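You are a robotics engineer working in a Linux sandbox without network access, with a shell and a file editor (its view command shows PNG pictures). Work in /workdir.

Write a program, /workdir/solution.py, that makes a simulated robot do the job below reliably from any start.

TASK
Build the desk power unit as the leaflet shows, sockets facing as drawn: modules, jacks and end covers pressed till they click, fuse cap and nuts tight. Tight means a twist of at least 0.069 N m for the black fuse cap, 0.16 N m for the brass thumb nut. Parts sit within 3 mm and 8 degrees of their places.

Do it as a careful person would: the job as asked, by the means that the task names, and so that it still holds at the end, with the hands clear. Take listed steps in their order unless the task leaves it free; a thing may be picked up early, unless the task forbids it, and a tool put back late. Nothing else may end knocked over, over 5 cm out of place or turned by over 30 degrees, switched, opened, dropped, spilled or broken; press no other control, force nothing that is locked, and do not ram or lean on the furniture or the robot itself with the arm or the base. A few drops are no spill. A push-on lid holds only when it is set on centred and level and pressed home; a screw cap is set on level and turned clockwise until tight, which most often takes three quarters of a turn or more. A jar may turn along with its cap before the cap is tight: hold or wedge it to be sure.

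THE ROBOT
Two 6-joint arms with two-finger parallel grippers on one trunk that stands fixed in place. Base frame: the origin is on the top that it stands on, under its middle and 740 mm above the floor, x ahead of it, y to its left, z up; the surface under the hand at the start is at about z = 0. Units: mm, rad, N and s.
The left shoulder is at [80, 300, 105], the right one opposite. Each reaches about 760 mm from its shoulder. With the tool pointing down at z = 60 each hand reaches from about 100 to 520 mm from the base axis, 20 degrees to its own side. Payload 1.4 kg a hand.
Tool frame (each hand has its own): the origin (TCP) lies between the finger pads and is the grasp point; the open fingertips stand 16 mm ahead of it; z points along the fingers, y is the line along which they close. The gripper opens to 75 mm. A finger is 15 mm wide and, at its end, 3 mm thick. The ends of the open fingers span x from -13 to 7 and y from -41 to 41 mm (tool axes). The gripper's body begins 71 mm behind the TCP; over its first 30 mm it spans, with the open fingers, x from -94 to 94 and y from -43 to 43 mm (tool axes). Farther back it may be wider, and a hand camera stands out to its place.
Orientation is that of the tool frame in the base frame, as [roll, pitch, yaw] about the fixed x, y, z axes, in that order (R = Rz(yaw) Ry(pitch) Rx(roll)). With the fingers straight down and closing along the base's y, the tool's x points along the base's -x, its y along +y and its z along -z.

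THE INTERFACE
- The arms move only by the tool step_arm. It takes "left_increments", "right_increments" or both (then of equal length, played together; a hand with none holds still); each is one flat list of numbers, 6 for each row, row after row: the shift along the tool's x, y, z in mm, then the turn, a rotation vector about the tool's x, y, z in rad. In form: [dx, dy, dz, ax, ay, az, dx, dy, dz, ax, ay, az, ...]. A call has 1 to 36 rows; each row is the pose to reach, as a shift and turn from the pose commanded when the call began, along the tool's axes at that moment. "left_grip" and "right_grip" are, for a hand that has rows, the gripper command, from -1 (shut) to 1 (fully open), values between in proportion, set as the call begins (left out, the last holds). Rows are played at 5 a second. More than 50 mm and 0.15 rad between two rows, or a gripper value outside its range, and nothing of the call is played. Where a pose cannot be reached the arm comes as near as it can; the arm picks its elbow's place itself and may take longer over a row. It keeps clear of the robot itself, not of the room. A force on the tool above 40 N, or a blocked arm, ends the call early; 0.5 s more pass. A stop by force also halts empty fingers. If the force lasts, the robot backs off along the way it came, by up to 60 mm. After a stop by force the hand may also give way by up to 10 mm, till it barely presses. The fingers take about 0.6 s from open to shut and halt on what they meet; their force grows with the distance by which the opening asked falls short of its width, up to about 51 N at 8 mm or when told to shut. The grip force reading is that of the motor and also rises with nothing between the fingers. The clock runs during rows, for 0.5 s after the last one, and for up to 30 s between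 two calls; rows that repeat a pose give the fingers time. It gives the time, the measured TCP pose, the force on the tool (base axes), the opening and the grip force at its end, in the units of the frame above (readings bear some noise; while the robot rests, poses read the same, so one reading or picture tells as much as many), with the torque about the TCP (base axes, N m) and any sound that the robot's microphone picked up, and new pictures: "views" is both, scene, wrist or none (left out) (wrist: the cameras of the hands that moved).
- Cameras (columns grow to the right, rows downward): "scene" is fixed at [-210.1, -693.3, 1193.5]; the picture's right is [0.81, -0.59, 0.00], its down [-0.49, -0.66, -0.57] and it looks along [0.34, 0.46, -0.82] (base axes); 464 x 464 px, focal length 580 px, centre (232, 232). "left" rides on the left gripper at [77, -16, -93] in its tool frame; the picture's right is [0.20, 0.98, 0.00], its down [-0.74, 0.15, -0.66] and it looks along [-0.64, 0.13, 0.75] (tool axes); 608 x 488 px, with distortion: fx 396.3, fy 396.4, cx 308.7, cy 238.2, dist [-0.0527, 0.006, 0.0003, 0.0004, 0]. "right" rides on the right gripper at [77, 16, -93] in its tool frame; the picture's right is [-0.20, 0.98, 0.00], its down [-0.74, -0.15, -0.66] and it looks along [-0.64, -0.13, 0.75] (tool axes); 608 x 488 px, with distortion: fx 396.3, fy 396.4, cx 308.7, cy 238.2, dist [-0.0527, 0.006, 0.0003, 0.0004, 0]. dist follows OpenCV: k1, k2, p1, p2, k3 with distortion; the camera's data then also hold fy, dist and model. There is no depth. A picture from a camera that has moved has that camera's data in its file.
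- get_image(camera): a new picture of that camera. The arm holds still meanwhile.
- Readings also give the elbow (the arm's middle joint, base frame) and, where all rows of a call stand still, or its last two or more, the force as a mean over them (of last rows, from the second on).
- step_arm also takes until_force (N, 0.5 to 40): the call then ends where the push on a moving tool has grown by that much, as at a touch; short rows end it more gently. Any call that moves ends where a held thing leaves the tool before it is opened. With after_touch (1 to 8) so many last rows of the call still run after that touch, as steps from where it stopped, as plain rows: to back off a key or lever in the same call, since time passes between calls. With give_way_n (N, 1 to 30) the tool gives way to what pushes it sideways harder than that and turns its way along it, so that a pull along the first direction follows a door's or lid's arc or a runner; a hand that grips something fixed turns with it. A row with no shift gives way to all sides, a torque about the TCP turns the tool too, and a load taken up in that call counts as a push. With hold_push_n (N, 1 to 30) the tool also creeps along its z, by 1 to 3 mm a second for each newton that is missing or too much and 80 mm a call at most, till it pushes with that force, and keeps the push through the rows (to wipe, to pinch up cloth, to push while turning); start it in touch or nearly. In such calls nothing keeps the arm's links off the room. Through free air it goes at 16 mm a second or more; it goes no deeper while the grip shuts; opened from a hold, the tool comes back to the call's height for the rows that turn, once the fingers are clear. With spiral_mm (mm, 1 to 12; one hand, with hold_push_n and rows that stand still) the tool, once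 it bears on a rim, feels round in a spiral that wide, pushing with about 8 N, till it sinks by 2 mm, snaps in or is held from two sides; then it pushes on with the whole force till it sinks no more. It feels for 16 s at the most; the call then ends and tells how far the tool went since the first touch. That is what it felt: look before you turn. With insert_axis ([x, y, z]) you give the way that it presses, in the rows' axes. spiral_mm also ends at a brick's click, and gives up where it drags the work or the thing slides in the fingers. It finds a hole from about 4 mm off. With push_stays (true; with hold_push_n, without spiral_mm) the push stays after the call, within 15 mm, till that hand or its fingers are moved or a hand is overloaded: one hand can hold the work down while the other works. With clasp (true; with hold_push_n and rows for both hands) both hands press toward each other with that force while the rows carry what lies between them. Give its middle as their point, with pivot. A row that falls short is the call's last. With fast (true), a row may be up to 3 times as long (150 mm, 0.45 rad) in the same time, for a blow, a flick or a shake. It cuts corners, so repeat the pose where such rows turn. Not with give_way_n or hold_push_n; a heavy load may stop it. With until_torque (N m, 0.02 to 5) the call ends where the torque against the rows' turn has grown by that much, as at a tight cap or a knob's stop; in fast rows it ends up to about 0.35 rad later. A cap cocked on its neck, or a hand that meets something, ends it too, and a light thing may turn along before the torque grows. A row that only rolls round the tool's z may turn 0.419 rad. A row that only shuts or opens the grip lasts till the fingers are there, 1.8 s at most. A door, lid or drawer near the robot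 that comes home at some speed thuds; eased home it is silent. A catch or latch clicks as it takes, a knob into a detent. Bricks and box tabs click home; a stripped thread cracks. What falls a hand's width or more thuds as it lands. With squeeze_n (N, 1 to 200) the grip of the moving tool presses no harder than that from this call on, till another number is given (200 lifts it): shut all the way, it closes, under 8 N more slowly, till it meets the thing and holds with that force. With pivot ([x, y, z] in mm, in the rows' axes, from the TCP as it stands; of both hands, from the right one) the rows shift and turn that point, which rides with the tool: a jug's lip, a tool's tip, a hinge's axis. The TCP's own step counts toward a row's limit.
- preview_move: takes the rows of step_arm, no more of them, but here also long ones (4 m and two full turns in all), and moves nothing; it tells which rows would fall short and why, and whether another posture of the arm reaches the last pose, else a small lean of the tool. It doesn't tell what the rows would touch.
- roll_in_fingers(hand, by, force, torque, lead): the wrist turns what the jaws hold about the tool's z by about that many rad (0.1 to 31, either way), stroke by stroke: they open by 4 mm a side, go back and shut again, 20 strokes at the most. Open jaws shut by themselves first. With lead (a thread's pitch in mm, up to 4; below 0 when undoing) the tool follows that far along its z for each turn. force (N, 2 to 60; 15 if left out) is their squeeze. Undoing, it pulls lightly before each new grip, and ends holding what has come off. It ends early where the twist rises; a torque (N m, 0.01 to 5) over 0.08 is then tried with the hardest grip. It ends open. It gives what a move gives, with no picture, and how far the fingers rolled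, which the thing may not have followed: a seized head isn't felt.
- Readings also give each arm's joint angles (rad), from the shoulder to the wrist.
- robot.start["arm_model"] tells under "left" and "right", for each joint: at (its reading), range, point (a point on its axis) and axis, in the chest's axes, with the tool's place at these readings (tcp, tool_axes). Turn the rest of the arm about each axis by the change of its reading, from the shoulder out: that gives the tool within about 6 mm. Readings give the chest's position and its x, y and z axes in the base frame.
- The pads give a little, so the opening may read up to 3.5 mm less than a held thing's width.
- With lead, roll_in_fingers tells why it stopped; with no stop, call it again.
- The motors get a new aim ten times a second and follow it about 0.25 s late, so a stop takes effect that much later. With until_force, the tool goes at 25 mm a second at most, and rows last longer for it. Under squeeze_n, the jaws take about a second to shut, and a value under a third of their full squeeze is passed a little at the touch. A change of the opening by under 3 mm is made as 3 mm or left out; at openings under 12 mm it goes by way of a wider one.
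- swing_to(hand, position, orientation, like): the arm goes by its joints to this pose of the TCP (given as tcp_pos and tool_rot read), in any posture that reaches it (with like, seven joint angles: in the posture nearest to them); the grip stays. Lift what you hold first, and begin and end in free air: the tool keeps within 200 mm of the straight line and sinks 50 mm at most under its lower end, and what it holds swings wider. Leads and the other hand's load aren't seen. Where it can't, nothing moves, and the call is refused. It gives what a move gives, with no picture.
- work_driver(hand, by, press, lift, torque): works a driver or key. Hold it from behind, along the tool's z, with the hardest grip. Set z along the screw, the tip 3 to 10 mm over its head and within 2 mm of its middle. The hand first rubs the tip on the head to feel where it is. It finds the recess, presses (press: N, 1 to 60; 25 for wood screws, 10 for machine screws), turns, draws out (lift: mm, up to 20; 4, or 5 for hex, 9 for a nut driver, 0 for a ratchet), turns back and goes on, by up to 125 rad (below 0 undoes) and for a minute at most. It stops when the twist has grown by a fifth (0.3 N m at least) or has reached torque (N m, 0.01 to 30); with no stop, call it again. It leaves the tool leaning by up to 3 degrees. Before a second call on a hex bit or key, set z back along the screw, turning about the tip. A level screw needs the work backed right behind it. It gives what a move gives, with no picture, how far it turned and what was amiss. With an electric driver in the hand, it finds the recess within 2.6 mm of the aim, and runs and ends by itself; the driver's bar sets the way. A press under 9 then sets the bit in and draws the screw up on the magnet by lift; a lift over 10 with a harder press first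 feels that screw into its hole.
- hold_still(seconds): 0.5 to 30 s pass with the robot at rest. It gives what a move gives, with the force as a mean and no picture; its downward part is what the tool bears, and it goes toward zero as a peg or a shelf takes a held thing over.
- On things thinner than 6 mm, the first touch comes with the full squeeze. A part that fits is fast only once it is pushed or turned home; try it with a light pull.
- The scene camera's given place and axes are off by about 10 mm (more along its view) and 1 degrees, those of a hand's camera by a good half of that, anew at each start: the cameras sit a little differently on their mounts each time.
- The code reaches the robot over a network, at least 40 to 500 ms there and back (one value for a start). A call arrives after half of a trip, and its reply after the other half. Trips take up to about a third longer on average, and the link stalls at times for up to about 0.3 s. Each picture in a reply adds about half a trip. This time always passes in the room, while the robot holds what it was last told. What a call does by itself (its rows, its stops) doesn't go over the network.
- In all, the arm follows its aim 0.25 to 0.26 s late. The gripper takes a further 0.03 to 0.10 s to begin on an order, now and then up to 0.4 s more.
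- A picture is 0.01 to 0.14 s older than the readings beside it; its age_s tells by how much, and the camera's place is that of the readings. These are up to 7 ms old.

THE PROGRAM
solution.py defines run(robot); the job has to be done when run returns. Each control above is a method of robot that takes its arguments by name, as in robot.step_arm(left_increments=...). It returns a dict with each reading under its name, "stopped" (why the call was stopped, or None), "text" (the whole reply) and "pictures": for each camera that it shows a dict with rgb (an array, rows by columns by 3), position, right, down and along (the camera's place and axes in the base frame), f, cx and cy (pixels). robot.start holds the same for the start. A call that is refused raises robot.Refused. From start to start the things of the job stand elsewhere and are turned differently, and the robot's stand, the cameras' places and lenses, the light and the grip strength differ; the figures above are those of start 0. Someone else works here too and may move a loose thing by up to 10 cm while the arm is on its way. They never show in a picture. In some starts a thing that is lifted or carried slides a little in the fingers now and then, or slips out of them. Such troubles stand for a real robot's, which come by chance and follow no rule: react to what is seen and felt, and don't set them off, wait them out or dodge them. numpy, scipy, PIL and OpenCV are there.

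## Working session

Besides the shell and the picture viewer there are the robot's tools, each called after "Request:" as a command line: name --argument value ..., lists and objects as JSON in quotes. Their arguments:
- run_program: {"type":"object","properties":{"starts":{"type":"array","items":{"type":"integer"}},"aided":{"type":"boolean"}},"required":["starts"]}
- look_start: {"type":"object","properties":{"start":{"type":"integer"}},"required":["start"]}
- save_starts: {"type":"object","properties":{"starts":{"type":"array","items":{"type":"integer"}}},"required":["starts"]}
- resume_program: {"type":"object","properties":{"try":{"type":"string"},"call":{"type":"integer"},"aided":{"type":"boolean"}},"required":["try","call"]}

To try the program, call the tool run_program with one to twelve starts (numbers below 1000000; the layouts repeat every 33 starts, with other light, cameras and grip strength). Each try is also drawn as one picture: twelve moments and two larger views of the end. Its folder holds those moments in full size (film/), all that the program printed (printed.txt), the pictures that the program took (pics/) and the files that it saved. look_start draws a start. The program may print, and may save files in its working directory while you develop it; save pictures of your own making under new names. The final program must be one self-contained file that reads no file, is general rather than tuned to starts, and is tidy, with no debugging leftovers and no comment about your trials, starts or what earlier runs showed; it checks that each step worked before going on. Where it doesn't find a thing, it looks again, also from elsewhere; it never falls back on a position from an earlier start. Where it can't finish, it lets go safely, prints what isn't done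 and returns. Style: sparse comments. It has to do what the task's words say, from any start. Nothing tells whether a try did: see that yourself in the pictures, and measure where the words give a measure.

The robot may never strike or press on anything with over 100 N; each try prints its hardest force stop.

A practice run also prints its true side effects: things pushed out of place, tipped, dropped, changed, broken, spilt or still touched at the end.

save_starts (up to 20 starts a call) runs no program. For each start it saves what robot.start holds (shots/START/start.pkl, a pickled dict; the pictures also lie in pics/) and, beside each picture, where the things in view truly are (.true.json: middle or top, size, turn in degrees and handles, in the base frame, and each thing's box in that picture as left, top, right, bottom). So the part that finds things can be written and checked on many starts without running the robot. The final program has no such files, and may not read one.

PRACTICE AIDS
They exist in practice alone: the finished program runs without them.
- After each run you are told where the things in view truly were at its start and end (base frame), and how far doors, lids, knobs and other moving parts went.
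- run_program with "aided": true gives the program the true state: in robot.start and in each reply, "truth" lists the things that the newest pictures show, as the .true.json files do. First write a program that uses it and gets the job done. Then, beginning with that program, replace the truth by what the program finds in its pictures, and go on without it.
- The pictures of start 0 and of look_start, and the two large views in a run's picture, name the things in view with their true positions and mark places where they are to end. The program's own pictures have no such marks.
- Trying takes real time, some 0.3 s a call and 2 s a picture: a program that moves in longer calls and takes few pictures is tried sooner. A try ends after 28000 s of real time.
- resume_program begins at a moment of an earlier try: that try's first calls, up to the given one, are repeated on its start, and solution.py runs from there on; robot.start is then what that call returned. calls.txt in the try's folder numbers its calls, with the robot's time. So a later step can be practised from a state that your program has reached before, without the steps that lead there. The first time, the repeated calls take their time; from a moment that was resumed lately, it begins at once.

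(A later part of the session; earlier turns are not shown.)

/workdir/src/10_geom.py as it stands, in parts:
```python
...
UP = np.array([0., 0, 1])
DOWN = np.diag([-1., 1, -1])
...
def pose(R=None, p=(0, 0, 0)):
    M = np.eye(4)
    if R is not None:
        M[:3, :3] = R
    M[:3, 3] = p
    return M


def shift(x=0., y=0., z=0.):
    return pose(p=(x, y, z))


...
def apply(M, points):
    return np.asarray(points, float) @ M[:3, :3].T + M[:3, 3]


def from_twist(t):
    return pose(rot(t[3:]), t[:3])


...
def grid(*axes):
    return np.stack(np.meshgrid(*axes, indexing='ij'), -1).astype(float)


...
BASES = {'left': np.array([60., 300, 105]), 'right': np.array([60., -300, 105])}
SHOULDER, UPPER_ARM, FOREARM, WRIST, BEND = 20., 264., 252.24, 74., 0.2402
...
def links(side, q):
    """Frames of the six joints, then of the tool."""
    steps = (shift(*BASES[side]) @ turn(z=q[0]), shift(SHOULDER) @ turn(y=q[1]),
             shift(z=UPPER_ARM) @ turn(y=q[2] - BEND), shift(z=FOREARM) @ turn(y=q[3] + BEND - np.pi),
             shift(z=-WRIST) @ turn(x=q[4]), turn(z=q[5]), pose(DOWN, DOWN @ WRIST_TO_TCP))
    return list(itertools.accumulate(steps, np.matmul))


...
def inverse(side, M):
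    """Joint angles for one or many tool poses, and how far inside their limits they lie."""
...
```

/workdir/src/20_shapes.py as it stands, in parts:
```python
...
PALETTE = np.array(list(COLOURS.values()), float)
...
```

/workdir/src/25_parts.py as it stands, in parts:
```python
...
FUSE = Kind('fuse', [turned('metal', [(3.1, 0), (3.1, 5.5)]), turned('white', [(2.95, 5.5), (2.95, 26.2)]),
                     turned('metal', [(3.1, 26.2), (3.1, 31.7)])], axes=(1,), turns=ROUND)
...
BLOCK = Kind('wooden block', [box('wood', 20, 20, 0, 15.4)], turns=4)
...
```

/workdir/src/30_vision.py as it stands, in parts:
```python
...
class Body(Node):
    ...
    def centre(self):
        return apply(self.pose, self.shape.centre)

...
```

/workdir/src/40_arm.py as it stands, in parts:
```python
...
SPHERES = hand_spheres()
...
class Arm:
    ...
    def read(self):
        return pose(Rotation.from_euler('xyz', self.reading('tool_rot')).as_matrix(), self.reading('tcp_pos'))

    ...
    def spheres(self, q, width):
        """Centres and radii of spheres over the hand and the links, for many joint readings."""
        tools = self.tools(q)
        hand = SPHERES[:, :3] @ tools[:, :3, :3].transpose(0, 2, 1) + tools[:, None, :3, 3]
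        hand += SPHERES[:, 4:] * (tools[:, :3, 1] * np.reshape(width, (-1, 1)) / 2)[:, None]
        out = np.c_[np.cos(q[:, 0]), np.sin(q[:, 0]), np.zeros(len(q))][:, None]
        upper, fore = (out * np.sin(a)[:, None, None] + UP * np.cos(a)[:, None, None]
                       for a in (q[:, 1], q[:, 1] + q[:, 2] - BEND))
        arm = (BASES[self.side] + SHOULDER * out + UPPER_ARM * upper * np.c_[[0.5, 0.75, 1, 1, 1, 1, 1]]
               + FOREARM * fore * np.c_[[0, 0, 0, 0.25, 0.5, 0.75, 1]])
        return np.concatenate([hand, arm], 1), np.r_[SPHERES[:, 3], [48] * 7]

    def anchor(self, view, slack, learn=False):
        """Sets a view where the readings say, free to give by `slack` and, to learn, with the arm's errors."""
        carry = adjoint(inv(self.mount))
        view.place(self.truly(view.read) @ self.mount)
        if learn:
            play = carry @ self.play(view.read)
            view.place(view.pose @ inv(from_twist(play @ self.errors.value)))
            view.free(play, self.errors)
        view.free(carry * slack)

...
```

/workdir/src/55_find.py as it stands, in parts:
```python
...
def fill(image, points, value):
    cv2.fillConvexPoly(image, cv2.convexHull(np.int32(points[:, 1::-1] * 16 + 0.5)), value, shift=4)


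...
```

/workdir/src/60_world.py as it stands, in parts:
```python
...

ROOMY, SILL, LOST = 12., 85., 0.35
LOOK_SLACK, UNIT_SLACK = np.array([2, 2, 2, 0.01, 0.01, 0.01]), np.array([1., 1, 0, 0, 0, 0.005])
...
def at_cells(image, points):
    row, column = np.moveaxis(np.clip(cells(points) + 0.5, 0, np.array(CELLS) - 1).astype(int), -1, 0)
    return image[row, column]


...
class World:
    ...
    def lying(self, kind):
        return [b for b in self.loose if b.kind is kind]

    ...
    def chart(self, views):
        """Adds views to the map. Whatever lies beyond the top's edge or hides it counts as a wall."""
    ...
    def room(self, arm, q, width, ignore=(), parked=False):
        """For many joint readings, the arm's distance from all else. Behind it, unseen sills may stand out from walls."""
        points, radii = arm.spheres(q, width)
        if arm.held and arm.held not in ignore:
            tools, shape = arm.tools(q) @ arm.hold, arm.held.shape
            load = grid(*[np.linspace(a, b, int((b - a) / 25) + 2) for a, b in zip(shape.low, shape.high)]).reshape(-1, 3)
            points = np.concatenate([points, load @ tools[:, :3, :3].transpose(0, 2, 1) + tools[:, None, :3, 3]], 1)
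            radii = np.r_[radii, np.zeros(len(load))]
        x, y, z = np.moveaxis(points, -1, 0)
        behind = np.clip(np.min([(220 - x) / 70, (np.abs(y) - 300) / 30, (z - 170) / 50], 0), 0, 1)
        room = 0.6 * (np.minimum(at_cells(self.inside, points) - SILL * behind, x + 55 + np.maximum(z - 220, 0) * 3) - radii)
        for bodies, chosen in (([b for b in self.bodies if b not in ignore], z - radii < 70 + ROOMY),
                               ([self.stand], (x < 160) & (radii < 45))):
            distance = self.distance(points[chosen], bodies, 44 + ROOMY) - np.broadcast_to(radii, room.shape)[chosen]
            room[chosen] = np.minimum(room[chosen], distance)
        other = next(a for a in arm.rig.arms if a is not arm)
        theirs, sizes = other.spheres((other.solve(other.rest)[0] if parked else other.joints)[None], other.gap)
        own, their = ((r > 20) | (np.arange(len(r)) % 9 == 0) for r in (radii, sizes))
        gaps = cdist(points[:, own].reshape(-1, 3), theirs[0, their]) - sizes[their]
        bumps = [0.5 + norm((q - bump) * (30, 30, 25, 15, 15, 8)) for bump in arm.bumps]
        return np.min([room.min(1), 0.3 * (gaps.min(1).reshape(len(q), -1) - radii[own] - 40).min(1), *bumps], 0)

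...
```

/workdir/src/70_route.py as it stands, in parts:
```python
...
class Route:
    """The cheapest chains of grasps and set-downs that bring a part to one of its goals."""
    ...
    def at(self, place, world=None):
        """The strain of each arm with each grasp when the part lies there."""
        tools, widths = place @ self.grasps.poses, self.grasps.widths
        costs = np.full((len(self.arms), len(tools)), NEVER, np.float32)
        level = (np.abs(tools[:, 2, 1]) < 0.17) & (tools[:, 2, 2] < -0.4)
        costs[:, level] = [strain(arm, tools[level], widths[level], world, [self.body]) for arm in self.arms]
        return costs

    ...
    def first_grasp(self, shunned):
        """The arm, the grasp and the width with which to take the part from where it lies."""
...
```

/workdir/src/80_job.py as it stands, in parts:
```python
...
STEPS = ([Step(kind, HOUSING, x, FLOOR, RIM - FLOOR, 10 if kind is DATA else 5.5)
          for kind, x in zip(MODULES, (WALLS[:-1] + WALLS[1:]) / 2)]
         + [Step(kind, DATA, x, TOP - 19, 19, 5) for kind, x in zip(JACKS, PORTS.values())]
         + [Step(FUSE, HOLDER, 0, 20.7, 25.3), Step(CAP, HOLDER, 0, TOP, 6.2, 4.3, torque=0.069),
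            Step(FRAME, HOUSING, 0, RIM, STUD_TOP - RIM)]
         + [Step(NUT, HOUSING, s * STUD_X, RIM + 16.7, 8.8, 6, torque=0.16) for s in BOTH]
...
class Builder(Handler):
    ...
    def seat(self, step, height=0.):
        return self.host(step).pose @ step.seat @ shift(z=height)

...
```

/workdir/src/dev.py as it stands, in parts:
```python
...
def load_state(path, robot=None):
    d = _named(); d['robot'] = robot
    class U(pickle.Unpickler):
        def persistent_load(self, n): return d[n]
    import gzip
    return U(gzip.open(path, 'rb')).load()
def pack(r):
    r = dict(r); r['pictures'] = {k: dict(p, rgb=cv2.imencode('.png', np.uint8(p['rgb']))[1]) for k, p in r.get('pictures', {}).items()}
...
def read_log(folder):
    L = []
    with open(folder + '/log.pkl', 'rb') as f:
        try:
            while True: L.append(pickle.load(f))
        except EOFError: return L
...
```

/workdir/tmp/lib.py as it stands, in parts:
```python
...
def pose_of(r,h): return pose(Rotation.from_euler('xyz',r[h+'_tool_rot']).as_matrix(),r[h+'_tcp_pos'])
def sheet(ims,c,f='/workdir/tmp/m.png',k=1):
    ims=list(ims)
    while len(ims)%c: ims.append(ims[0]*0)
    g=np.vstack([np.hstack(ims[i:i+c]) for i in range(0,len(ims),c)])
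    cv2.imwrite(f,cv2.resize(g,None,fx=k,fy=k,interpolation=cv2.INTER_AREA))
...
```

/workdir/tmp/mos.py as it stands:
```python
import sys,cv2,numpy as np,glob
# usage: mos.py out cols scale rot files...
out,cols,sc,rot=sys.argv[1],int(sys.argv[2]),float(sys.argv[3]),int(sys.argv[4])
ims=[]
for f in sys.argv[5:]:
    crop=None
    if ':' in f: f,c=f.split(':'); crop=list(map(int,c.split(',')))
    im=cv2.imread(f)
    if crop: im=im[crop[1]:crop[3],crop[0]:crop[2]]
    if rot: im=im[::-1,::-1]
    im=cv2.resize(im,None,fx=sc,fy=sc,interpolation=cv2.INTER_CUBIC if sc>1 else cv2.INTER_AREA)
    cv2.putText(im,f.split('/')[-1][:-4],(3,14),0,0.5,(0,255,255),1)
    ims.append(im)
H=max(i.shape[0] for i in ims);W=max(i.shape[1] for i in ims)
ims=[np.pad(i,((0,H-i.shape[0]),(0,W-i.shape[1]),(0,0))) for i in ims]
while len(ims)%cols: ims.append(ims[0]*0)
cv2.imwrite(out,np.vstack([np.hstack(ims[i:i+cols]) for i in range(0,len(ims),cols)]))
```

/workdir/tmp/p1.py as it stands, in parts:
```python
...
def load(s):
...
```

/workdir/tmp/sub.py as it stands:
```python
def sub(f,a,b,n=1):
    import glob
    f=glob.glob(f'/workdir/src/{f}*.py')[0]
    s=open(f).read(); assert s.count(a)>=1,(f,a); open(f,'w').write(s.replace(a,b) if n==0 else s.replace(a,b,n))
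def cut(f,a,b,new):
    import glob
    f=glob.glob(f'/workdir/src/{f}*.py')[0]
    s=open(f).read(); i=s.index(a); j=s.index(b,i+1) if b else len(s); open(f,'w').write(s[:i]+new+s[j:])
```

Request:
run_program --starts '[0,5,11,17]'

```text
start 0: the program ran to its end; ended at 517 s after 189 calls; force stops 0; side effects: none; picture: runs/016_start0/film.png
truly, at the start (base frame, mm): cartridge fuse middle [472.0, -238.0, 21.0], turned -91.0 degrees; fascia frame middle [376.0, 0.0, 9.0], turned -91.0 degrees; black switch module middle [479.0, 264.0, 11.0], turned -90.0 degrees; white socket module middle [253.0, 318.0, 20.0], turned -103.0 degrees; white socket module middle [358.0, 303.0, 20.0], turned -104.0 degrees; white socket module middle [345.0, 383.0, 20.0], turned -95.0 degrees; red socket module middle [474.0, 52.0, 20.0], turned -62.0 degrees; grey charger module middle [289.0, 504.0, 11.0], turned 1.0 degrees; black data module middle [315.0, -392.0, 20.0], turned -72.0 degrees; blue number module middle [624.0, -284.0, 11.0], turned 178.0 degrees; blue data jack middle [291.0, -300.0, 7.0], turned -26.0 degrees; green data jack middle [236.0, -412.0, 7.0], turned 172.0 degrees; orange data jack middle [419.0, -474.0, 7.0], turned 120.0 degrees; purple data jack middle [387.0, -279.0, 7.0], turned 28.0 degrees; black fuse cap middle [476.0, -430.0, 10.0], turned -59.0 degrees; brass thumb nut middle [546.0, -319.0, 7.0], turned -98.0 degrees
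truly, at the end (base frame, mm): cartridge fuse middle [472.0, -238.0, 21.0], turned -91.0 degrees; fascia frame middle [376.0, 0.0, 9.0], turned -91.0 degrees; black switch module middle [284.0, 167.0, 28.0], turned -91.0 degrees; yellow fuse module middle [284.0, 144.0, 29.0], turned 90.0 degrees; white socket module middle [284.0, 66.0, 26.0], turned -90.0 degrees; white socket module middle [284.0, 111.0, 26.0], turned -90.0 degrees; white socket module middle [284.0, 21.0, 26.0], turned -91.0 degrees; red socket module middle [284.0, -24.0, 26.0], turned -89.0 degrees; grey charger module middle [284.0, -58.0, 26.0], turned 89.0 degrees; black data module middle [284.0, -115.0, 26.0], turned -90.0 degrees; blue number module middle [624.0, -284.0, 11.0], turned 178.0 degrees; blue data jack middle [291.0, -300.0, 7.0], turned -26.0 degrees; green data jack middle [236.0, -412.0, 7.0], turned 172.0 degrees; orange data jack middle [419.0, -474.0, 7.0], turned 120.0 degrees; purple data jack middle [387.0, -279.0, 7.0], turned 28.0 degrees; black fuse cap middle [476.0, -430.0, 10.0], turned -59.0 degrees

start 5: the program ran to its end; ended at 1464 s after 577 calls; force stops 1, the hardest at 58 N; side effects: none; picture: runs/016_start5/film.png
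truly, at the start (base frame, mm): cartridge fuse middle [526.0, -274.0, 21.0], turned -106.0 degrees; fascia frame middle [454.0, 1.0, 9.0], turned 87.0 degrees; black switch module middle [194.0, 253.0, 22.0], turned -81.0 degrees; yellow fuse module middle [254.0, 328.0, 23.0], turned -78.0 degrees; white socket module middle [382.0, 270.0, 20.0], turned -71.0 degrees; white socket module middle [273.0, 424.0, 20.0], turned -79.0 degrees; red socket module middle [502.0, 274.0, 20.0], turned 21.0 degrees; grey charger module middle [324.0, 511.0, 11.0], turned -9.0 degrees; black data module middle [173.0, -107.0, 20.0], turned -66.0 degrees; blue number module middle [298.0, -288.0, 11.0], turned 155.0 degrees; blue data jack middle [232.0, -308.0, 7.0], turned -94.0 degrees; green data jack middle [383.0, -359.0, 7.0], turned -8.0 degrees; black fuse cap middle [279.0, -378.0, 10.0], turned -142.0 degrees; brass thumb nut middle [355.0, -55.0, 7.0], turned 110.0 degrees; black end cover middle [356.0, 413.0, 9.0], turned 180.0 degrees; brass thumb nut middle [520.0, -389.0, 7.0], turned -144.0 degrees
truly, at the end (base frame, mm): fascia frame middle [454.0, 1.0, 9.0], turned 87.0 degrees; black switch module middle [284.0, 167.0, 28.0], turned -90.0 degrees; yellow fuse module middle [284.0, 144.0, 29.0], turned -90.0 degrees; white socket module middle [284.0, 66.0, 26.0], turned -90.0 degrees; white socket module middle [284.0, 111.0, 26.0], turned -90.0 degrees; white socket module middle [284.0, 20.0, 26.0], turned -90.0 degrees; red socket module middle [284.0, -24.0, 26.0], turned -90.0 degrees; grey charger module middle [219.0, 479.0, 11.0], turned 30.0 degrees; black data module middle [173.0, -107.0, 20.0], turned -66.0 degrees; blue number module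 middle [298.0, -288.0, 11.0], turned 155.0 degrees; blue data jack middle [232.0, -308.0, 7.0], turned -94.0 degrees; green data jack middle [383.0, -359.0, 7.0], turned -8.0 degrees; orange data jack middle [223.0, -255.0, 7.0], turned 101.0 degrees; purple data jack middle [360.0, -167.0, 7.0], turned 38.0 degrees; black fuse cap middle [279.0, -378.0, 10.0], turned -142.0 degrees; black end cover middle [356.0, 413.0, 9.0], turned 180.0 degrees

start 11: the program ran to its end; ended at 793 s after 300 calls; force stops 0; side effects: none; picture: runs/016_start11/film.png
truly, at the start (base frame, mm): cartridge fuse middle [423.0, -176.0, 21.0], turned -93.0 degrees; fascia frame middle [379.0, 162.0, 9.0], turned -88.0 degrees; black switch module middle [182.0, 231.0, 11.0], turned -127.0 degrees; yellow fuse module middle [245.0, 518.0, 23.0], turned -102.0 degrees; white socket module middle [188.0, 445.0, 20.0], turned -125.0 degrees; white socket module middle [371.0, 426.0, 20.0], turned -74.0 degrees; white socket module middle [298.0, 433.0, 20.0], turned -89.0 degrees; red socket module middle [555.0, 457.0, 20.0], turned 127.0 degrees; grey charger module middle [334.0, 549.0, 11.0], turned -65.0 degrees; black data module middle [209.0, -192.0, 20.0], turned -52.0 degrees; blue number module middle [302.0, -279.0, 11.0], turned -104.0 degrees; blue data jack middle [70.0, 91.0, 7.0], turned -47.0 degrees; green data jack middle [476.0, -202.0, 7.0], turned -179.0 degrees; orange data jack middle [464.0, 37.0, 7.0], turned -38.0 degrees; purple data jack middle [513.0, -145.0, 7.0], turned -148.0 degrees; black fuse cap middle [404.0, -245.0, 10.0], turned 79.0 degrees
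truly, at the end (base frame, mm): cartridge fuse middle [423.0, -176.0, 21.0], turned -93.0 degrees; fascia frame middle [379.0, 162.0, 9.0], turned -88.0 degrees; black switch module middle [284.0, 317.0, 28.0], turned 90.0 degrees; yellow fuse module middle [284.0, 294.0, 29.0], turned 90.0 degrees; white socket module middle [284.0, 261.0, 26.0], turned -90.0 degrees; white socket module middle [284.0, 216.0, 26.0], turned -90.0 degrees; white socket module middle [284.0, 171.0, 26.0], turned -91.0 degrees; red socket module middle [284.0, 126.0, 26.0], turned -90.0 degrees; grey charger module middle [284.0, 92.0, 26.0], turned 89.0 degrees; black data module middle [284.0, 35.0, 26.0], turned -90.0 degrees; blue number module middle [284.0, -21.0, 26.0], turned -91.0 degrees; blue data jack middle [284.0, 67.0, 42.0], turned 88.0 degrees; green data jack middle [284.0, 46.0, 42.0], turned 92.0 degrees; orange data jack middle [464.0, 37.0, 7.0], turned -38.0 degrees; purple data jack middle [513.0, -145.0, 7.0], turned -148.0 degrees; black fuse cap middle [404.0, -245.0, 10.0], turned 79.0 degrees

start 17: the program ran to its end; ended at 1038 s after 381 calls; force stops 0; side effects: none; picture: runs/016_start17/film.png
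truly, at the start (base frame, mm): cartridge fuse middle [484.0, -204.0, 21.0], turned -87.0 degrees; fascia frame middle [426.0, 57.0, 9.0], turned -87.0 degrees; black switch module middle [189.0, 293.0, 11.0], turned -160.0 degrees; yellow fuse module middle [189.0, 364.0, 23.0], turned -114.0 degrees; white socket module middle [246.0, 461.0, 20.0], turned -118.0 degrees; white socket module middle [362.0, 346.0, 20.0], turned -83.0 degrees; white socket module middle [359.0, 441.0, 20.0], turned -82.0 degrees; red socket module middle [473.0, 330.0, 20.0], turned -85.0 degrees; grey charger module middle [456.0, 474.0, 20.0], turned -97.0 degrees; black data module middle [516.0, -352.0, 20.0], turned 26.0 degrees; blue number module middle [395.0, -440.0, 11.0], turned -172.0 degrees; blue data jack middle [74.0, -139.0, 7.0], turned 49.0 degrees; green data jack middle [430.0, -238.0, 7.0], turned -151.0 degrees; orange data jack middle [327.0, -306.0, 7.0], turned 172.0 degrees; purple data jack middle [501.0, 66.0, 7.0], turned -13.0 degrees; black fuse cap middle [235.0, -277.0, 10.0], turned -139.0 degrees
truly, at the end (base frame, mm): cartridge fuse middle [484.0, -204.0, 21.0], turned -87.0 degrees; fascia frame middle [426.0, 57.0, 9.0], turned -87.0 degrees; black switch module middle [284.0, 217.0, 28.0], turned 89.0 degrees; yellow fuse module middle [284.0, 194.0, 29.0], turned 90.0 degrees; white socket module middle [284.0, 70.0, 26.0], turned -90.0 degrees; white socket module middle [284.0, 115.0, 26.0], turned -90.0 degrees; white socket module middle [284.0, 160.0, 26.0], turned -90.0 degrees; red socket module middle [284.0, 25.0, 26.0], turned -90.0 degrees; grey charger module middle [284.0, -8.0, 26.0], turned 89.0 degrees; black data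 module middle [145.0, 103.0, 20.0], turned -30.0 degrees; blue number module middle [395.0, -440.0, 11.0], turned -172.0 degrees; blue data jack middle [74.0, -139.0, 7.0], turned 49.0 degrees; green data jack middle [430.0, -238.0, 7.0], turned -151.0 degrees; orange data jack middle [327.0, -306.0, 7.0], turned 172.0 degrees; purple data jack middle [501.0, 66.0, 7.0], turned -13.0 degrees; black fuse cap middle [235.0, -277.0, 10.0], turned -139.0 degrees
```

```bash
cd /workdir && cat > tmp/t.sh <<'E'
#!/bin/bash
# short account of runs
for d in /workdir/runs/$1; do echo "=== $(basename $d)"; grep -E "^short|trying|GIVING|^END|Error|REFUSED|REVISE|elsewhere|leant|heard: [^s]|^#### " $d/trace.txt | cut -c1-${2:-150} | awk '/^#### /{h=$0;next}{if(h){print h;h=""};print}' | uniq -c | sed 's/^ *1 //'; done
E
chmod +x tmp/t.sh; tmp/t.sh '016*'; grep -h checkpoint runs/016_start11/trace.txt
```

```text
=== 016_start0
   [19] the left forearm leant on something, up to 8 N
  19 REVISE -fuse cap[552. 388.  10.] +white socket[356. 303.  20.] +orange jack[135. 401.   7.]
   [20] the left forearm leant on something, up to 7 N
   [21] the left forearm leant on something, up to 6 N
  21 REVISE -fuse cap[156. 420.  10.] -orange jack[135. 402.   7.] +fuse module[132. 414.  11.]
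  24 REVISE +number module[ 624. -283.   10.]
  25 REVISE -thumb nut[ 545. -319.    7.] +thumb nut[ 545. -319.    7.]
  27 REVISE +red socket[473.  52.  20.]
short []
#### STEP 8 number module
      8 trying again: no hand can bring the number module to its place
GIVING UP no hand can bring the number module to its place
END built 8 t=516.8
=== 016_start11
  19 REVISE +white socket[299. 432.  20.] +charger module[336. 543.  10.] +fuse module[248. 514.  23.] +end cover[486. 534.   9.] +red socket[553. 455
  20 REVISE +end cover[396. 482.  19.] +white socket[188. 442.  20.]
  21 REVISE +white socket[372. 424.  20.]
short []
#### STEP 2 white socket
  78 REVISE -white socket[298. 433.  20.] +charger module[298. 451.  20.]
#### STEP 4 white socket
  111 REVISE -charger module[299. 451.  20.] +white socket[299. 462.  20.]
#### STEP 6 charger module
   [152] the left forearm leant on something, up to 25 N | stopped in row 29 (left hand): the arm was blocked; the commanded pose is now the measured 
trying again: stopped in row 29 (left hand): the arm was blocked; the commanded pose is now the measured one
#### STEP 11 orange jack
      8 trying again: no hand can bring the orange jack to its place
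GIVING UP no hand can bring the orange jack to its place
END built 11 t=792.9
=== 016_start17
  19 REVISE -red socket[471. 327.  20.] +red socket[471. 327.  20.] +white socket[357. 438.  20.] +end cover[504. 399.  19.] +white socket[361. 343.  
  20 REVISE +charger module[454. 472.  20.] +switch module[370. 527.  22.]
  21 REVISE +white socket[243. 458.  20.]
  24 REVISE -fuse cap[86. 85. 10.]
  26 REVISE -white socket[361. 343.  20.] +white socket[361. 343.  20.]
  30 REVISE -end cover[504. 400.  19.] +end cover[504. 400.  19.]
  32 REVISE +thumb nut[ 158. -433.    7.]
short [('switch module', -1), ('end cover', 1)]
#### STEP 3 white socket
trying again: stopped in row 10 (left hand): the held thing left the tool; the commanded pose is now the measured one
  104 REVISE +white socket[359. 166.  22.]
#### STEP 4 white socket
trying again: the white socket is not in the fingers as it should be
  140 REVISE +white socket[198. -35.  20.]
trying again: stopped in row 5 (left hand): the held thing left the tool; the commanded pose is now the measured one
  156 REVISE +white socket[212. -37.  20.]
#### STEP 7 data module
trying again: stopped in row 1 (right hand): the held thing left the tool; the commanded pose is now the measured one
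  225 REVISE +end cover[ 504. -361.    9.]
  227 REVISE -number module[ 396. -442.   10.] -end cover[ 507. -362.    9.] +number module[ 395. -442.   10.] +data module[ 515. -351.   20.]
trying again: the data module has shifted in the fingers
trying again: the data module hangs askew
  267 REVISE +data module[143.  88.  44.]
      3 trying again: the data module hangs askew
   [322] the left forearm leant on something, up to 22 N
   [323] the left forearm leant on something, up to 21 N
looking from elsewhere: the left hand fell short
   [324] the left forearm leant on something, up to 20 N
  325 REVISE +data module[156. 110.  20.] +fuse cap[282. 242.  10.]
trying again: the data module has shifted in the fingers
  340 REVISE +fuse cap[361. 570.  10.] +fuse cap[268. 521.  10.]
  341 REVISE -fuse cap[268. 521.  10.]
  342 REVISE +data module[158. 109.  20.] +white socket[289. 263.  22.]
trying again: the data module has shifted in the fingers
  367 REVISE -fuse cap[282. 243.  10.] -white socket[291. 260.  22.]
  368 REVISE +data module[142. 102.  20.] +fuse cap[365.  46.  10.]
GIVING UP the data module hangs askew
END built 7 t=1037.8
=== 016_start5
  19 REVISE -green jack[ 381. -359.    7.] -thumb nut[ 519. -389.    7.] +green jack[ 381. -359.    7.] +thumb nut[ 519. -388.    7.]
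  20 REVISE +fuse cap[ 277. -378.   10.] +blue jack[ 230. -308.    7.]
  21 REVISE -end cover[356. 414.   9.] +end cover[356. 414.   9.] +end cover[504. 379.   9.] +white socket[273. 426.  20.]
  22 REVISE +white socket[201. 470.  20.] +charger module[325. 512.  10.]
short []
#### STEP 4 white socket
   [112] heard: thud | stopped in row 6 (left hand): the held thing left the tool; the commanded pose is now the measured one
trying again: stopped in row 6 (left hand): the held thing left the tool; the commanded pose is now the measured one
  117 REVISE +white socket[317. 321.  22.]
#### STEP 6 charger module
   [170] the left forearm leant on something, up to 16 N | stopped in row 17 (left hand): the force on the tool passed its limit at 58 N (the readings
trying again: stopped in row 17 (left hand): the force on the tool passed its limit at 58 N (the readings are from after the stop); the commanded pose
   [172] the left forearm leant on something, up to 41 N | hardest press of base, trunk or arm so far: 38 N | stopped in row 6 (left hand): the arm wa
   [173] the left forearm leant on something, up to 31 N | hardest press of base, trunk or arm so far: 38 N
trying again: stopped in row 6 (left hand): the arm was blocked; the commanded pose is now the measured one
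   [174] the left forearm leant on something, up to 19 N | hardest press of base, trunk or arm so far: 38 N
   [175] the left forearm leant on something, up to 22 N | hardest press of base, trunk or arm so far: 38 N
   [176] the left forearm leant on something, up to 51 N | hardest press of base, trunk or arm so far: 38 N | stopped in row 3 (left hand): the arm wa
   [177] the left forearm leant on something, up to 11 N | hardest press of base, trunk or arm so far: 38 N
trying again: stopped in row 3 (left hand): the arm was blocked (forearm on something outside); the commanded pose is now the measured one
   [178] the left forearm leant on something, up to 10 N | hardest press of base, trunk or arm so far: 38 N
      2 trying again: the left hand does not get down to the charger module
  217 REVISE +fuse cap[ 315. -429.   10.]
  218 REVISE +white socket[303. 261.  22.]
  221 REVISE -fuse cap[ 278. -379.   10.] -fuse cap[ 314. -429.   10.] +fuse cap[ 278. -379.   10.]
  222 REVISE -white socket[300. 261.  22.]
  223 REVISE +fuse cap[ 362. -474.   10.]
  224 REVISE -fuse cap[ 362. -474.   10.]
  232 REVISE +fuse cap[116. 216.  10.]
  233 REVISE -fuse cap[115. 216.  10.]
  235 REVISE -blue jack[ 231. -308.    7.] +blue jack[ 231. -308.    7.]
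trying again: the charger module is nowhere to be seen
  248 REVISE +fuse cap[212.  94.  10.]
  249 REVISE -fuse cap[212.  94.  10.]
  254 REVISE -thumb nut[ 520. -389.    7.] +thumb nut[ 520. -389.    7.]
  258 REVISE +charger module[298. 261.  10.]
  280 REVISE +charger module[207. 430.  10.]
      2 trying again: the charger module could not be taken as it is needed
GIVING UP the charger module could not be taken as it is needed
END built 6 t=1463.7
== checkpoint 24 survey t=87.4 cpu=17 mem=165
== checkpoint 60 step 0 t=189.9 cpu=25 mem=166
== checkpoint 77 step 1 t=229.4 cpu=28 mem=166
== checkpoint 93 step 2 t=270.2 cpu=32 mem=166
== checkpoint 107 step 3 t=300.3 cpu=35 mem=166
== checkpoint 128 step 4 t=356.1 cpu=42 mem=166
== checkpoint 151 step 5 t=414.4 cpu=47 mem=166
== checkpoint 189 step 6 t=508.6 cpu=53 mem=166
== checkpoint 204 step 7 t=545.0 cpu=58 mem=166
== checkpoint 227 step 8 t=600.4 cpu=62 mem=166
== checkpoint 260 step 9 t=689.8 cpu=67 mem=166
== checkpoint 297 step 10 t=783.2 cpu=73 mem=166
```

```bash
cd /workdir && cat > tmp/bump.py <<'E'
import os; os.environ['QUIET']='1'
exec(open('tmp/lib.py').read())
for run in sorted(glob.glob('runs/'+sys.argv[1])):
    L=read_log(run); ck=sorted(glob.glob(run+'/ck_*'),key=lambda f:int(f.split('_')[-1][:-4])); b=load_state(ck[0]); w=b.world
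    ys=np.arange(300,800,2); edge=[ys[np.argmax(at_cells(w.inside,np.c_[ys*0+x,ys,ys*0])<0)] for x in (0,150,300,450)]
    print(run,'edge',edge)
    for i,(n,name,kw,r) in enumerate(L):
        if 'leant' in r['text']:
            s='left' if 'left forearm' in r['text'] or 'left upper' in r['text'] else 'right'
            q=inverse(s,pose_of(r,s))[0];F=links(s,q)
            rows=np.reshape(kw[s+'_increments'],(-1,6));M0=pose_of(L[i-1][3],s)
            Q=[links(s,inverse(s,M0@from_twist(t))[0]) for t in rows]
            k=np.argmax([max(f[2][1,3],f[3][1,3]) for f in Q])
            print(' ',n,'q',q.round(2),'elbow',F[2][:3,3].round(),'wrist',F[3][:3,3].round(),F[4][:3,3].round(),'tcp',F[6][:3,3].round(),'| max',Q[k][2][:3,3].round(),Q[k][3][:3,3].round(),bool(r['stopped']))
E
python tmp/bump.py '016*'; ls -la --time-style=full-iso runs/016_start*/trace.txt | cut -c30-; ls runs/016_start5/film
```

```text
runs/016_start0 edge [np.int64(600), np.int64(600), np.int64(600), np.int64(600)]
  19 q [ 0.95  0.06  1.96  1.45 -0.83  0.73] elbow [ 80. 328. 369.] wrist [224. 529. 317.] [211. 510. 247.] tcp [291. 378. 171.] | max [ 81. 330. 368.] [224. 531. 316.] False
9 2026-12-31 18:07:11.169141020 +0000 runs/016_start0/trace.txt
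0 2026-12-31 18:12:30.628916685 +0000 runs/016_start11/trace.txt
3 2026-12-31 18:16:33.440926927 +0000 runs/016_start17/trace.txt
0 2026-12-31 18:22:24.852941749 +0000 runs/016_start5/trace.txt
00_0s.png
01_39s.png
02_111s.png
03_165s.png
04_229s.png
05_360s.png
06_500s.png
07_773s.png
08_906s.png
09_1060s.png
10_1308s.png
11_1464s.pngTraceback (most recent call last):
  File "/workdir/tmp/bump.py", line 11, in <module>
    rows=np.reshape(kw[s+'_increments'],(-1,6));M0=pose_of(L[i-1][3],s)
                    ~~^^^^^^^^^^^^^^^^^
KeyError: 'left_increments'
```

View /workdir/runs/016_start5/film.png

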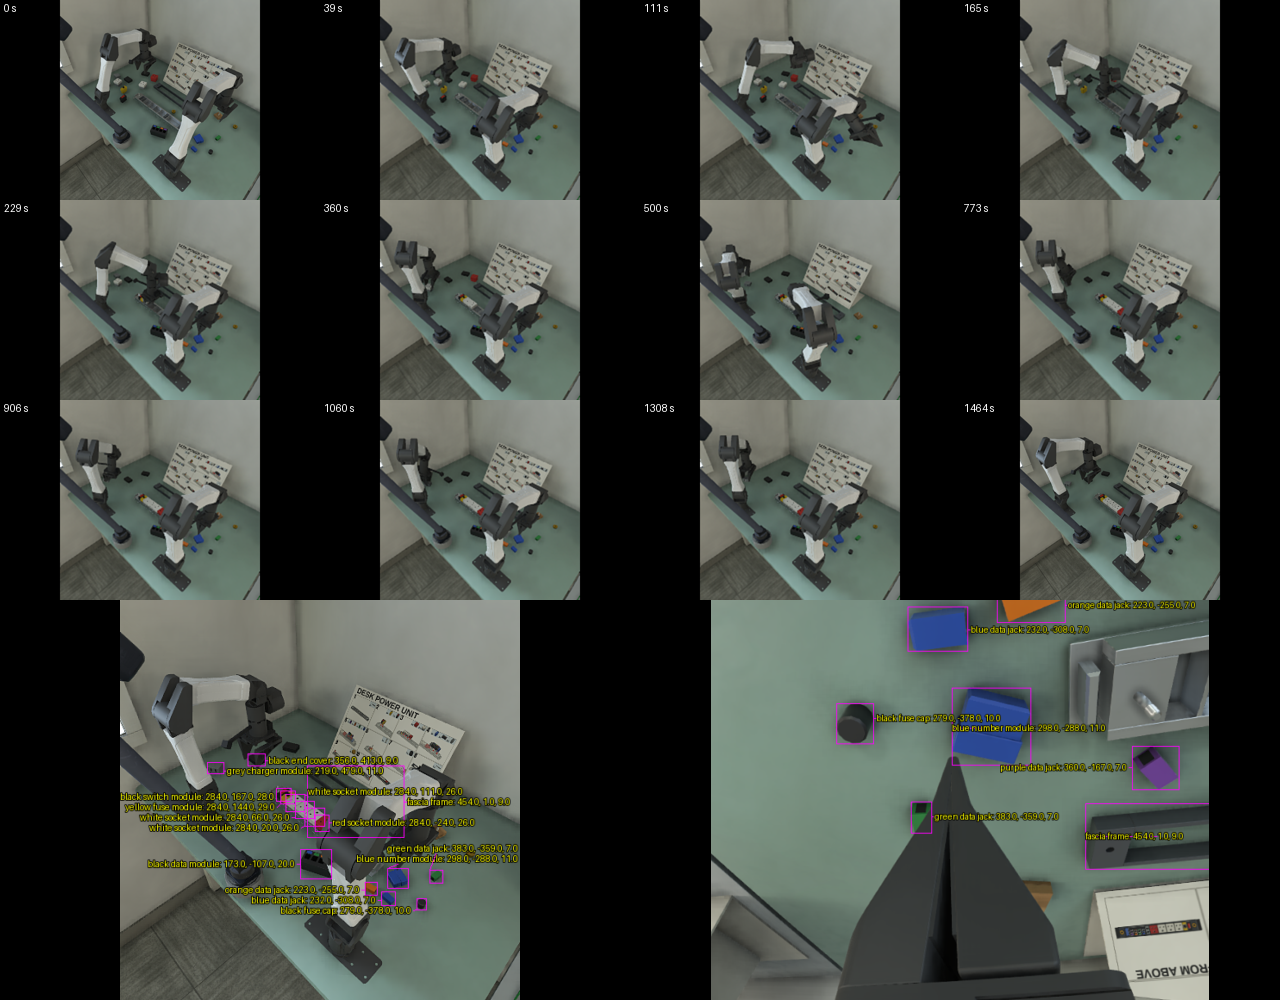

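```bash
cd /workdir && sed -i "s/if 'leant' in r\['text'\]:/if 'leant' in r['text'] and 'left_increments' in kw:/; s/edge=\[ys\[\(.*\)\] for x in/edge=[int(ys[\1]) for x in/" tmp/bump.py && python tmp/bump.py '016*'; python tmp/bump.py '009*' | grep -B1 ' q '; python tmp/mos.py tmp/m.png 6 1 0 $(for s in 0 5 11 17 7 1 2 3 4 6 8 9 10 12 13 14 15 16; do echo shots/$s/pics/000_scene.png:0,0,240,240; done)
```

```text
runs/016_start0 edge [600, 600, 600, 600]
  19 q [ 0.95  0.06  1.96  1.45 -0.83  0.73] elbow [ 80. 328. 369.] wrist [224. 529. 317.] [211. 510. 247.] tcp [291. 378. 171.] | max [ 81. 330. 368.] [224. 531. 316.] False
  21 q [ 0.94 -0.2   1.99  1.33 -0.26  0.86] elbow [ 41. 273. 364.] wrist [189. 477. 369.] [190. 478. 295.] tcp [236. 413. 142.] | max [ 77. 323. 369.] [222. 524. 322.] False
runs/016_start11 edge [748, 748, 748, 702]
  152 q [ 1.03  0.67  1.2   1.5  -0.42  0.93] elbow [156. 458. 311.] wrist [286. 674. 295.] [277. 659. 223.] tcp [332. 559.  95.] | max [164. 473. 296.] [293. 687. 261.] True
runs/016_start17 edge [648, 648, 648, 648]
  322 q [ 0.92  0.24  1.46  1.54 -0.34  0.01] elbow [110. 365. 362.] wrist [262. 564. 389.] [258. 558. 316.] tcp [266. 478. 164.] | max [111. 370. 360.] [259. 573. 385.] False
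  323 q [ 0.92  0.24  1.46  1.54 -0.34  0.01] elbow [110. 365. 362.] wrist [262. 564. 390.] [258. 558. 316.] tcp [266. 478. 164.] | max [110. 365. 362.] [262. 564. 389.] False
  324 q [ 0.43  0.13  1.56  1.1  -0.    1.54] elbow [109. 322. 367.] wrist [336. 426. 398.] [360. 437. 329.] tcp [431. 420. 173.] | max [105. 358. 364.] [260. 555. 391.] False
runs/016_start5 edge [574, 596, 600, 600]
  170 q [ 0.81 -0.01  1.99  0.8  -0.56 -0.94] elbow [ 72. 313. 369.] wrist [244. 492. 327.] [263. 511. 258.] tcp [327. 495.  99.] | max [ 70. 313. 369.] [220. 502. 297.] True
  172 q [ 0.8   0.01  2.04  0.63 -0.47 -0.95] elbow [ 76. 316. 369.] wrist [247. 493. 310.] [270. 517. 244.] tcp [337. 523.  86.] | max [ 80. 322. 369.] [243. 504. 307.] True
  173 q [ 0.81  0.01  1.94  0.9  -0.46 -0.94] elbow [ 76. 317. 369.] wrist [248. 498. 333.] [262. 513. 261.] tcp [307. 500.  96.] | max [ 77. 319. 369.] [243. 503. 322.] False
  174 q [ 0.81  0.01  1.94  0.91 -0.46 -0.94] elbow [ 76. 317. 369.] wrist [248. 499. 333.] [262. 513. 262.] tcp [306. 499.  97.] | max [ 76. 317. 369.] [248. 498. 333.] False
  175 q [ 0.82  0.01  1.92  0.96 -0.47 -0.94] elbow [ 76. 317. 369.] wrist [247. 500. 338.] [259. 513. 266.] tcp [301. 494. 100.] | max [ 76. 317. 369.] [248. 500. 339.] False
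  176 q [ 0.81  0.03  1.87  1.08 -0.41 -0.92] elbow [ 80. 321. 369.] wrist [254. 502. 345.] [262. 510. 272.] tcp [286. 486. 104.] | max [121. 350. 362.] [316. 509. 344.] True
  177 q [ 0.81  0.01  1.91  0.98 -0.47 -0.94] elbow [ 76. 317. 369.] wrist [249. 499. 340.] [261. 511. 268.] tcp [302. 492. 102.] | max [ 83. 323. 369.] [259. 503. 343.] False
  178 q [0.59 0.18 1.86 0.85 0.35 0.75] elbow [116. 337. 365.] wrist [321. 473. 307.] [336. 483. 235.] tcp [328. 513.  66.] | max [ 78. 318. 369.] [253. 498. 341.] False
```

View /workdir/tmp/m.png

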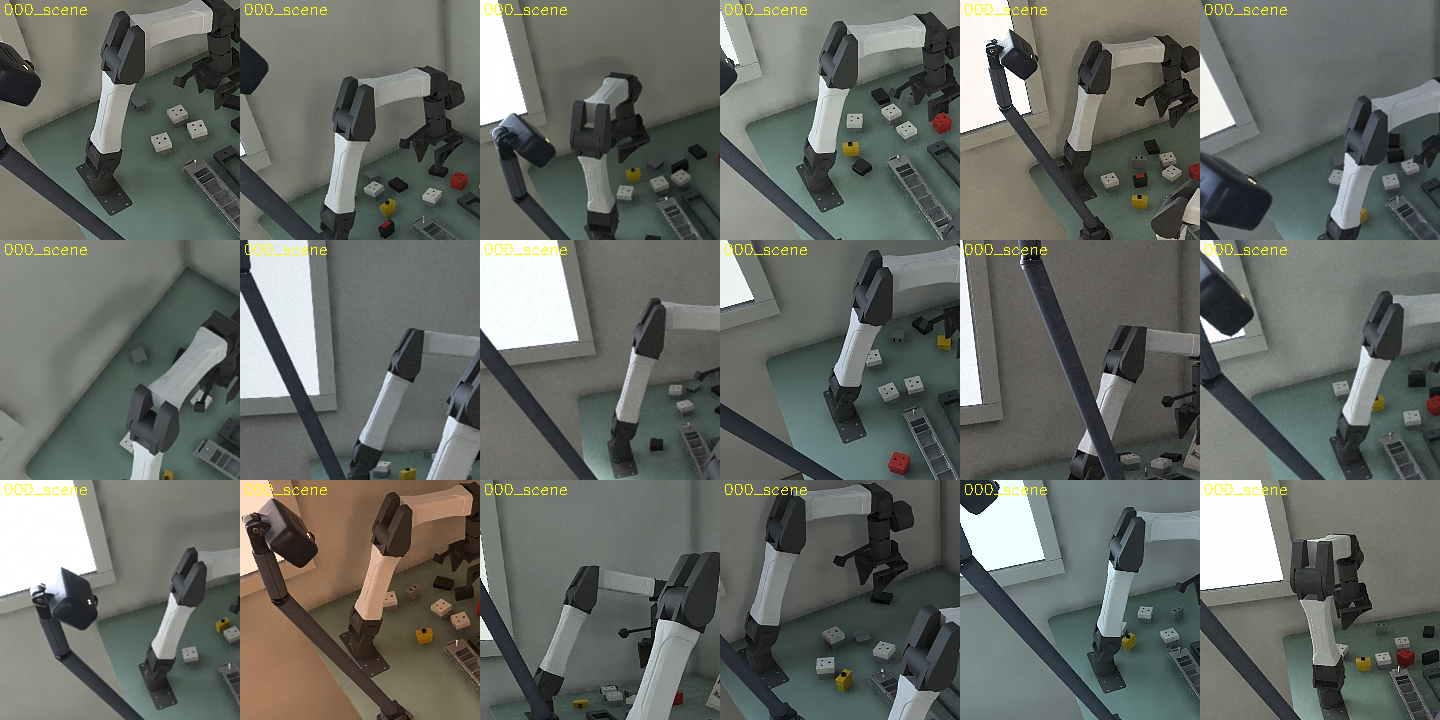

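```bash
cd /workdir && cat > tmp/ed.py <<'E'
exec(open('tmp/sub.py').read())
cut('40',"        upper, fore = (out * np.sin(a)","    def anchor(",'''        upper, fore, wrist, motor = (out * np.sin(a)[:, None, None] + UP * np.cos(a)[:, None, None]
                                     for a in np.cumsum([q[:, 1], q[:, 2] - BEND, q[:, 3] + BEND, 0 * q[:, 0] - np.pi / 2], 0))
        arm = (BASES[self.side] + SHOULDER * out + UPPER_ARM * upper * np.c_[[0.5, 0.75, 1, 1, 1, 1, 1, 1]]
               + FOREARM * fore * np.c_[[0, 0, 0, 0.25, 0.5, 0.75, 1, 1]])
        arm[:, -1:] += WRIST * wrist + 67 * motor
        return np.concatenate([hand, arm], 1), np.r_[SPHERES[:, 3], [48] * 7, 44]

''')
sub('60',"behind = np.clip(np.min([(220 - x) / 70,","behind = np.clip(np.min([(50 - x) / 50,")
sub('60',"ROOMY, SILL, LOST = 12., 85.,","ROOMY, SILL, LOST = 12., 45.,")
sub('60',"Behind it, unseen sills may stand out from walls.","Behind it, a window frame may jut from the wall.")
sub('dev',"    return U(gzip.open(path, 'rb')).load()\n",'''    b = U(gzip.open(path, 'rb')).load()
    b.__class__ = Builder
    for o, d in [(b, dict(origin=None, shunned=[], block_tries=3, width=0)), (b.rig, dict(clicks=0)), (b.world, dict(unit_fit=1))] + [(a, dict(bumps=[], command=a.read)) for a in b.rig.arms] + [(x, dict(certainty=0, score=0)) for x in b.world.bodies]:
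        for k, v in d.items(): o.__dict__.setdefault(k, v)
    return b
''')
E
python tmp/ed.py; cat > tmp/b2.py <<'E'
import os; os.environ['QUIET']='1'
exec(open('tmp/lib.py').read())
for run in sorted(glob.glob('runs/01[0-5]*'))+['runs/008_start7']:
    if '008' in run: L=[(i,0,0,r) for i,r in enumerate(pickle.load(open(run+'/log.pkl','rb')))]
    else: L=read_log(run)
    for n,_,_,r in L:
        if 'leant' in r['text']:
            b=load_state(sorted(glob.glob('runs/009_'+run.split('_')[1]+'/ck*'))[0]);b.world.chart([]);a=b.rig.arms[0]
            P,R=a.spheres(inverse('left',pose_of(r,'left'))[0][None],0)
            print(run,n,P[0,-1].round(),(at_cells(b.world.inside,P[0])-R)[-8:].round())
E
python tmp/b2.py; cat > tmp/q2.py <<'E'
import os; os.environ['QUIET']='1'
exec(open('tmp/lib.py').read())
for f in sorted(sum((glob.glob('runs/'+a) for a in sys.argv[1:]),[])):
    m=load_state(sorted(glob.glob(f+'/ck_*'),key=lambda f:int(f.split('_')[-1][:-4]))[0]);w=m.world;w.chart([]);out=[];t=time.time()
    for a in m.rig.arms: a.rest=pose(DOWN,BASES[a.side]+(200,0,15))
    for b in w.lying(BLOCK):w.loose.append(Body(FUSE,b.pose@shift(z=5)))
    for s in STEPS:
        k=s.kind
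        if w.lying(k):
            b=w.lying(k)[0]
            try:
                r=Route(w,m.rig.arms,b,m.seat(s,s.inside)@k.twins[::1+k.round],s.lean);a,gr,wd=r.first_grasp([])
                if r.cost>4 or r.final.min()>1: out.append(f'{k.name[:6]}:{len(r.chain)}/{r.cost:.1f}'+(f'(f{r.final.min():.1f})' if r.final.min()>.5 else '')+(f'(h{r.at(b.pose,w).min():.1f})' if r.at(b.pose,w).min()>1 else ''))
            except Failed as e:out.append(f'\n    {k.name} FAIL {b.centre.round()} z->{b.pose[:2,2].round(1)} here={r.at(b.pose,w).min():.1f}/{r.at(b.pose).min():.1f} final={r.final.min():.1f}\n   ')
            w.loose.remove(b)
        w.built.append(Body(k,m.seat(s)))
    print(f[5:],w.built[0].pose[:2,3].round(),round(time.time()-t),' '.join(out),flush=True)
E
(python tmp/q2.py '016*' '009_start[1-4]' > tmp/o1 2>&1 &  python tmp/q2.py '009_start1[4-9]' 009_start7 > tmp/o2 2>&1; wait); cat tmp/o1 tmp/o2
```

```text
runs/010_start0 53 [ -4. 540. 285.] [  76.   96.  117.   61.    2.  -62. -124. -188.]
runs/008_start7 7 [267. 180. 295.] [ 66.  54.  42.  72. 104. 141. 184. 226.]
runs/008_start7 8 [272. 174. 350.] [ 64.  52.  40.  72. 102. 138. 180. 223.]
runs/008_start7 9 [324. 199. 326.] [ 78.  72.  68.  90. 115. 148. 178. 185.]
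009_start1 [283. 148.] 11 end co:0/1.4(f1.0) end co:2/4.8(f1.8)
009_start2 [284.  46.] 12 end co:0/1.1(f1.0) end co:1/3.2(f1.0)
009_start3 [283.  97.] 12 
    switch module FAIL [477. 168.  11.] z->[ 0.7 -0.7] here=99.0/0.0 final=0.0
    fuse:1/60.3(h3.1) end co:0/1.1(f1.0) end co:1/2.4(f1.2)
009_start4 [281. 147.] 12 
    switch module FAIL [168. 316.  11.] z->[-1.   0.2] here=99.0/0.0 final=0.0
    end co:2/3.8(f1.0) end co:2/4.6(f1.8)
016_start0 [282.  -2.] 14 
    number module FAIL [ 624. -284.   10.] z->[ 1. -0.] here=99.0/0.1 final=0.2
    end co:1/2.6(f1.0) end co:2/4.2(f1.0)
016_start11 [285. 147.] 11 
    orange jack FAIL [465.  37.   7.] z->[-0.8  0.6] here=99.0/0.0 final=0.1
    end co:2/3.8(f1.0) end co:1/3.0(f1.8)
016_start17 [283.  45.] 11 end co:0/1.9(f1.0)
016_start5 [283.  -2.] 13 
    fascia frame FAIL [453.   1.   8.] z->[0. 0.] here=99.0/0.0 final=0.1
    end co:1/2.6(f1.0) end co:2/3.9(f1.0)
Traceback (most recent call last):
  File "/workdir/tmp/q2.py", line 16, in <module>
    w.built.append(Body(k,m.seat(s)))
                          ~~~~~~^^^
  File "/workdir/src/80_job.py", line 31, in seat
    return self.host(step).pose @ step.seat @ shift(z=height)
           ~~~~~~~~~^^^^^^
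  File "/workdir/src/80_job.py", line 28, in host
    return next(body for body in self.world.built if body.kind is step.host)
StopIteration
```

```bash
cd /workdir && cat > tmp/q3.py <<'E'
import os; os.environ['QUIET']='1'
exec(open('tmp/lib.py').read())
ims=[]
for f,p in (('009_start3',(477,168)),('009_start4',(168,316)),('016_start0',(624,-284)),('016_start11',(465,37)),('016_start5',(453,1)),('009_start3',(400,-200))):
    m=load_state(sorted(glob.glob('runs/'+f+'/ck_*'),key=lambda f:int(f.split('_')[-1][:-4]))[0]);w=m.world;w.chart([])
    k=1.2;N=440
    G=grid(p[0]+(N/2-np.arange(N))/k,p[1]+(N/2-np.arange(N))/k,[0])[:,:,0]
    im=np.zeros((N,N,3),np.uint8);im[at_cells(w.inside,G)>0]=(70,90,70);im[at_cells(w.votes,G)>.3]+=np.uint8((40,50,40))
    for b in [w.stand]+w.bodies:
        for s,c in zip(b.shape.solids,b.shape.paints[b.shape.starts]): fill(im,N/2-(apply(b.pose,s)[:,:2]-p)*k,tuple(PALETTE[c][::-1]*1.25))
    ims.append(im)
sheet(ims,3)
E
python tmp/q3.py; sed -i 's/    for a in m.rig.arms: a.rest/    if not w.built: print(f,"NO HOUSING"); continue\n    for a in m.rig.arms: a.rest/' tmp/q2.py;  python tmp/q2.py '009_start1[4-9]' 009_start7; python tmp/mos.py tmp/m2.png 4 1 0 $(for s in 3 0 11 5; do echo shots/$s/pics/000_scene.png:110,40,464,400; done)
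```

```text
runs/009_start14 NO HOUSING
009_start16 [284. 148.] 12 fuse c:4/11.7 end co:0/1.1(f1.0) end co:2/5.0(f1.8)
009_start18 [ 282. -152.] 12 
    number module FAIL [ 599. -427.   10.] z->[ 0. -1.] here=99.0/0.0 final=0.1
    orange:2/6.4(h3.0) purple:2/4.2 end co:1/3.4(f1.8) end co:2/4.0(f1.0)
009_start19 [ 283. -102.] 13 orange:3/4.5 purple:2/6.1(h3.0) end co:0/1.8(f1.7) end co:1/2.2(f1.0)
009_start7 [ 282. -151.] 11 end co:1/3.4(f1.8) end co:1/2.4(f1.0)
```

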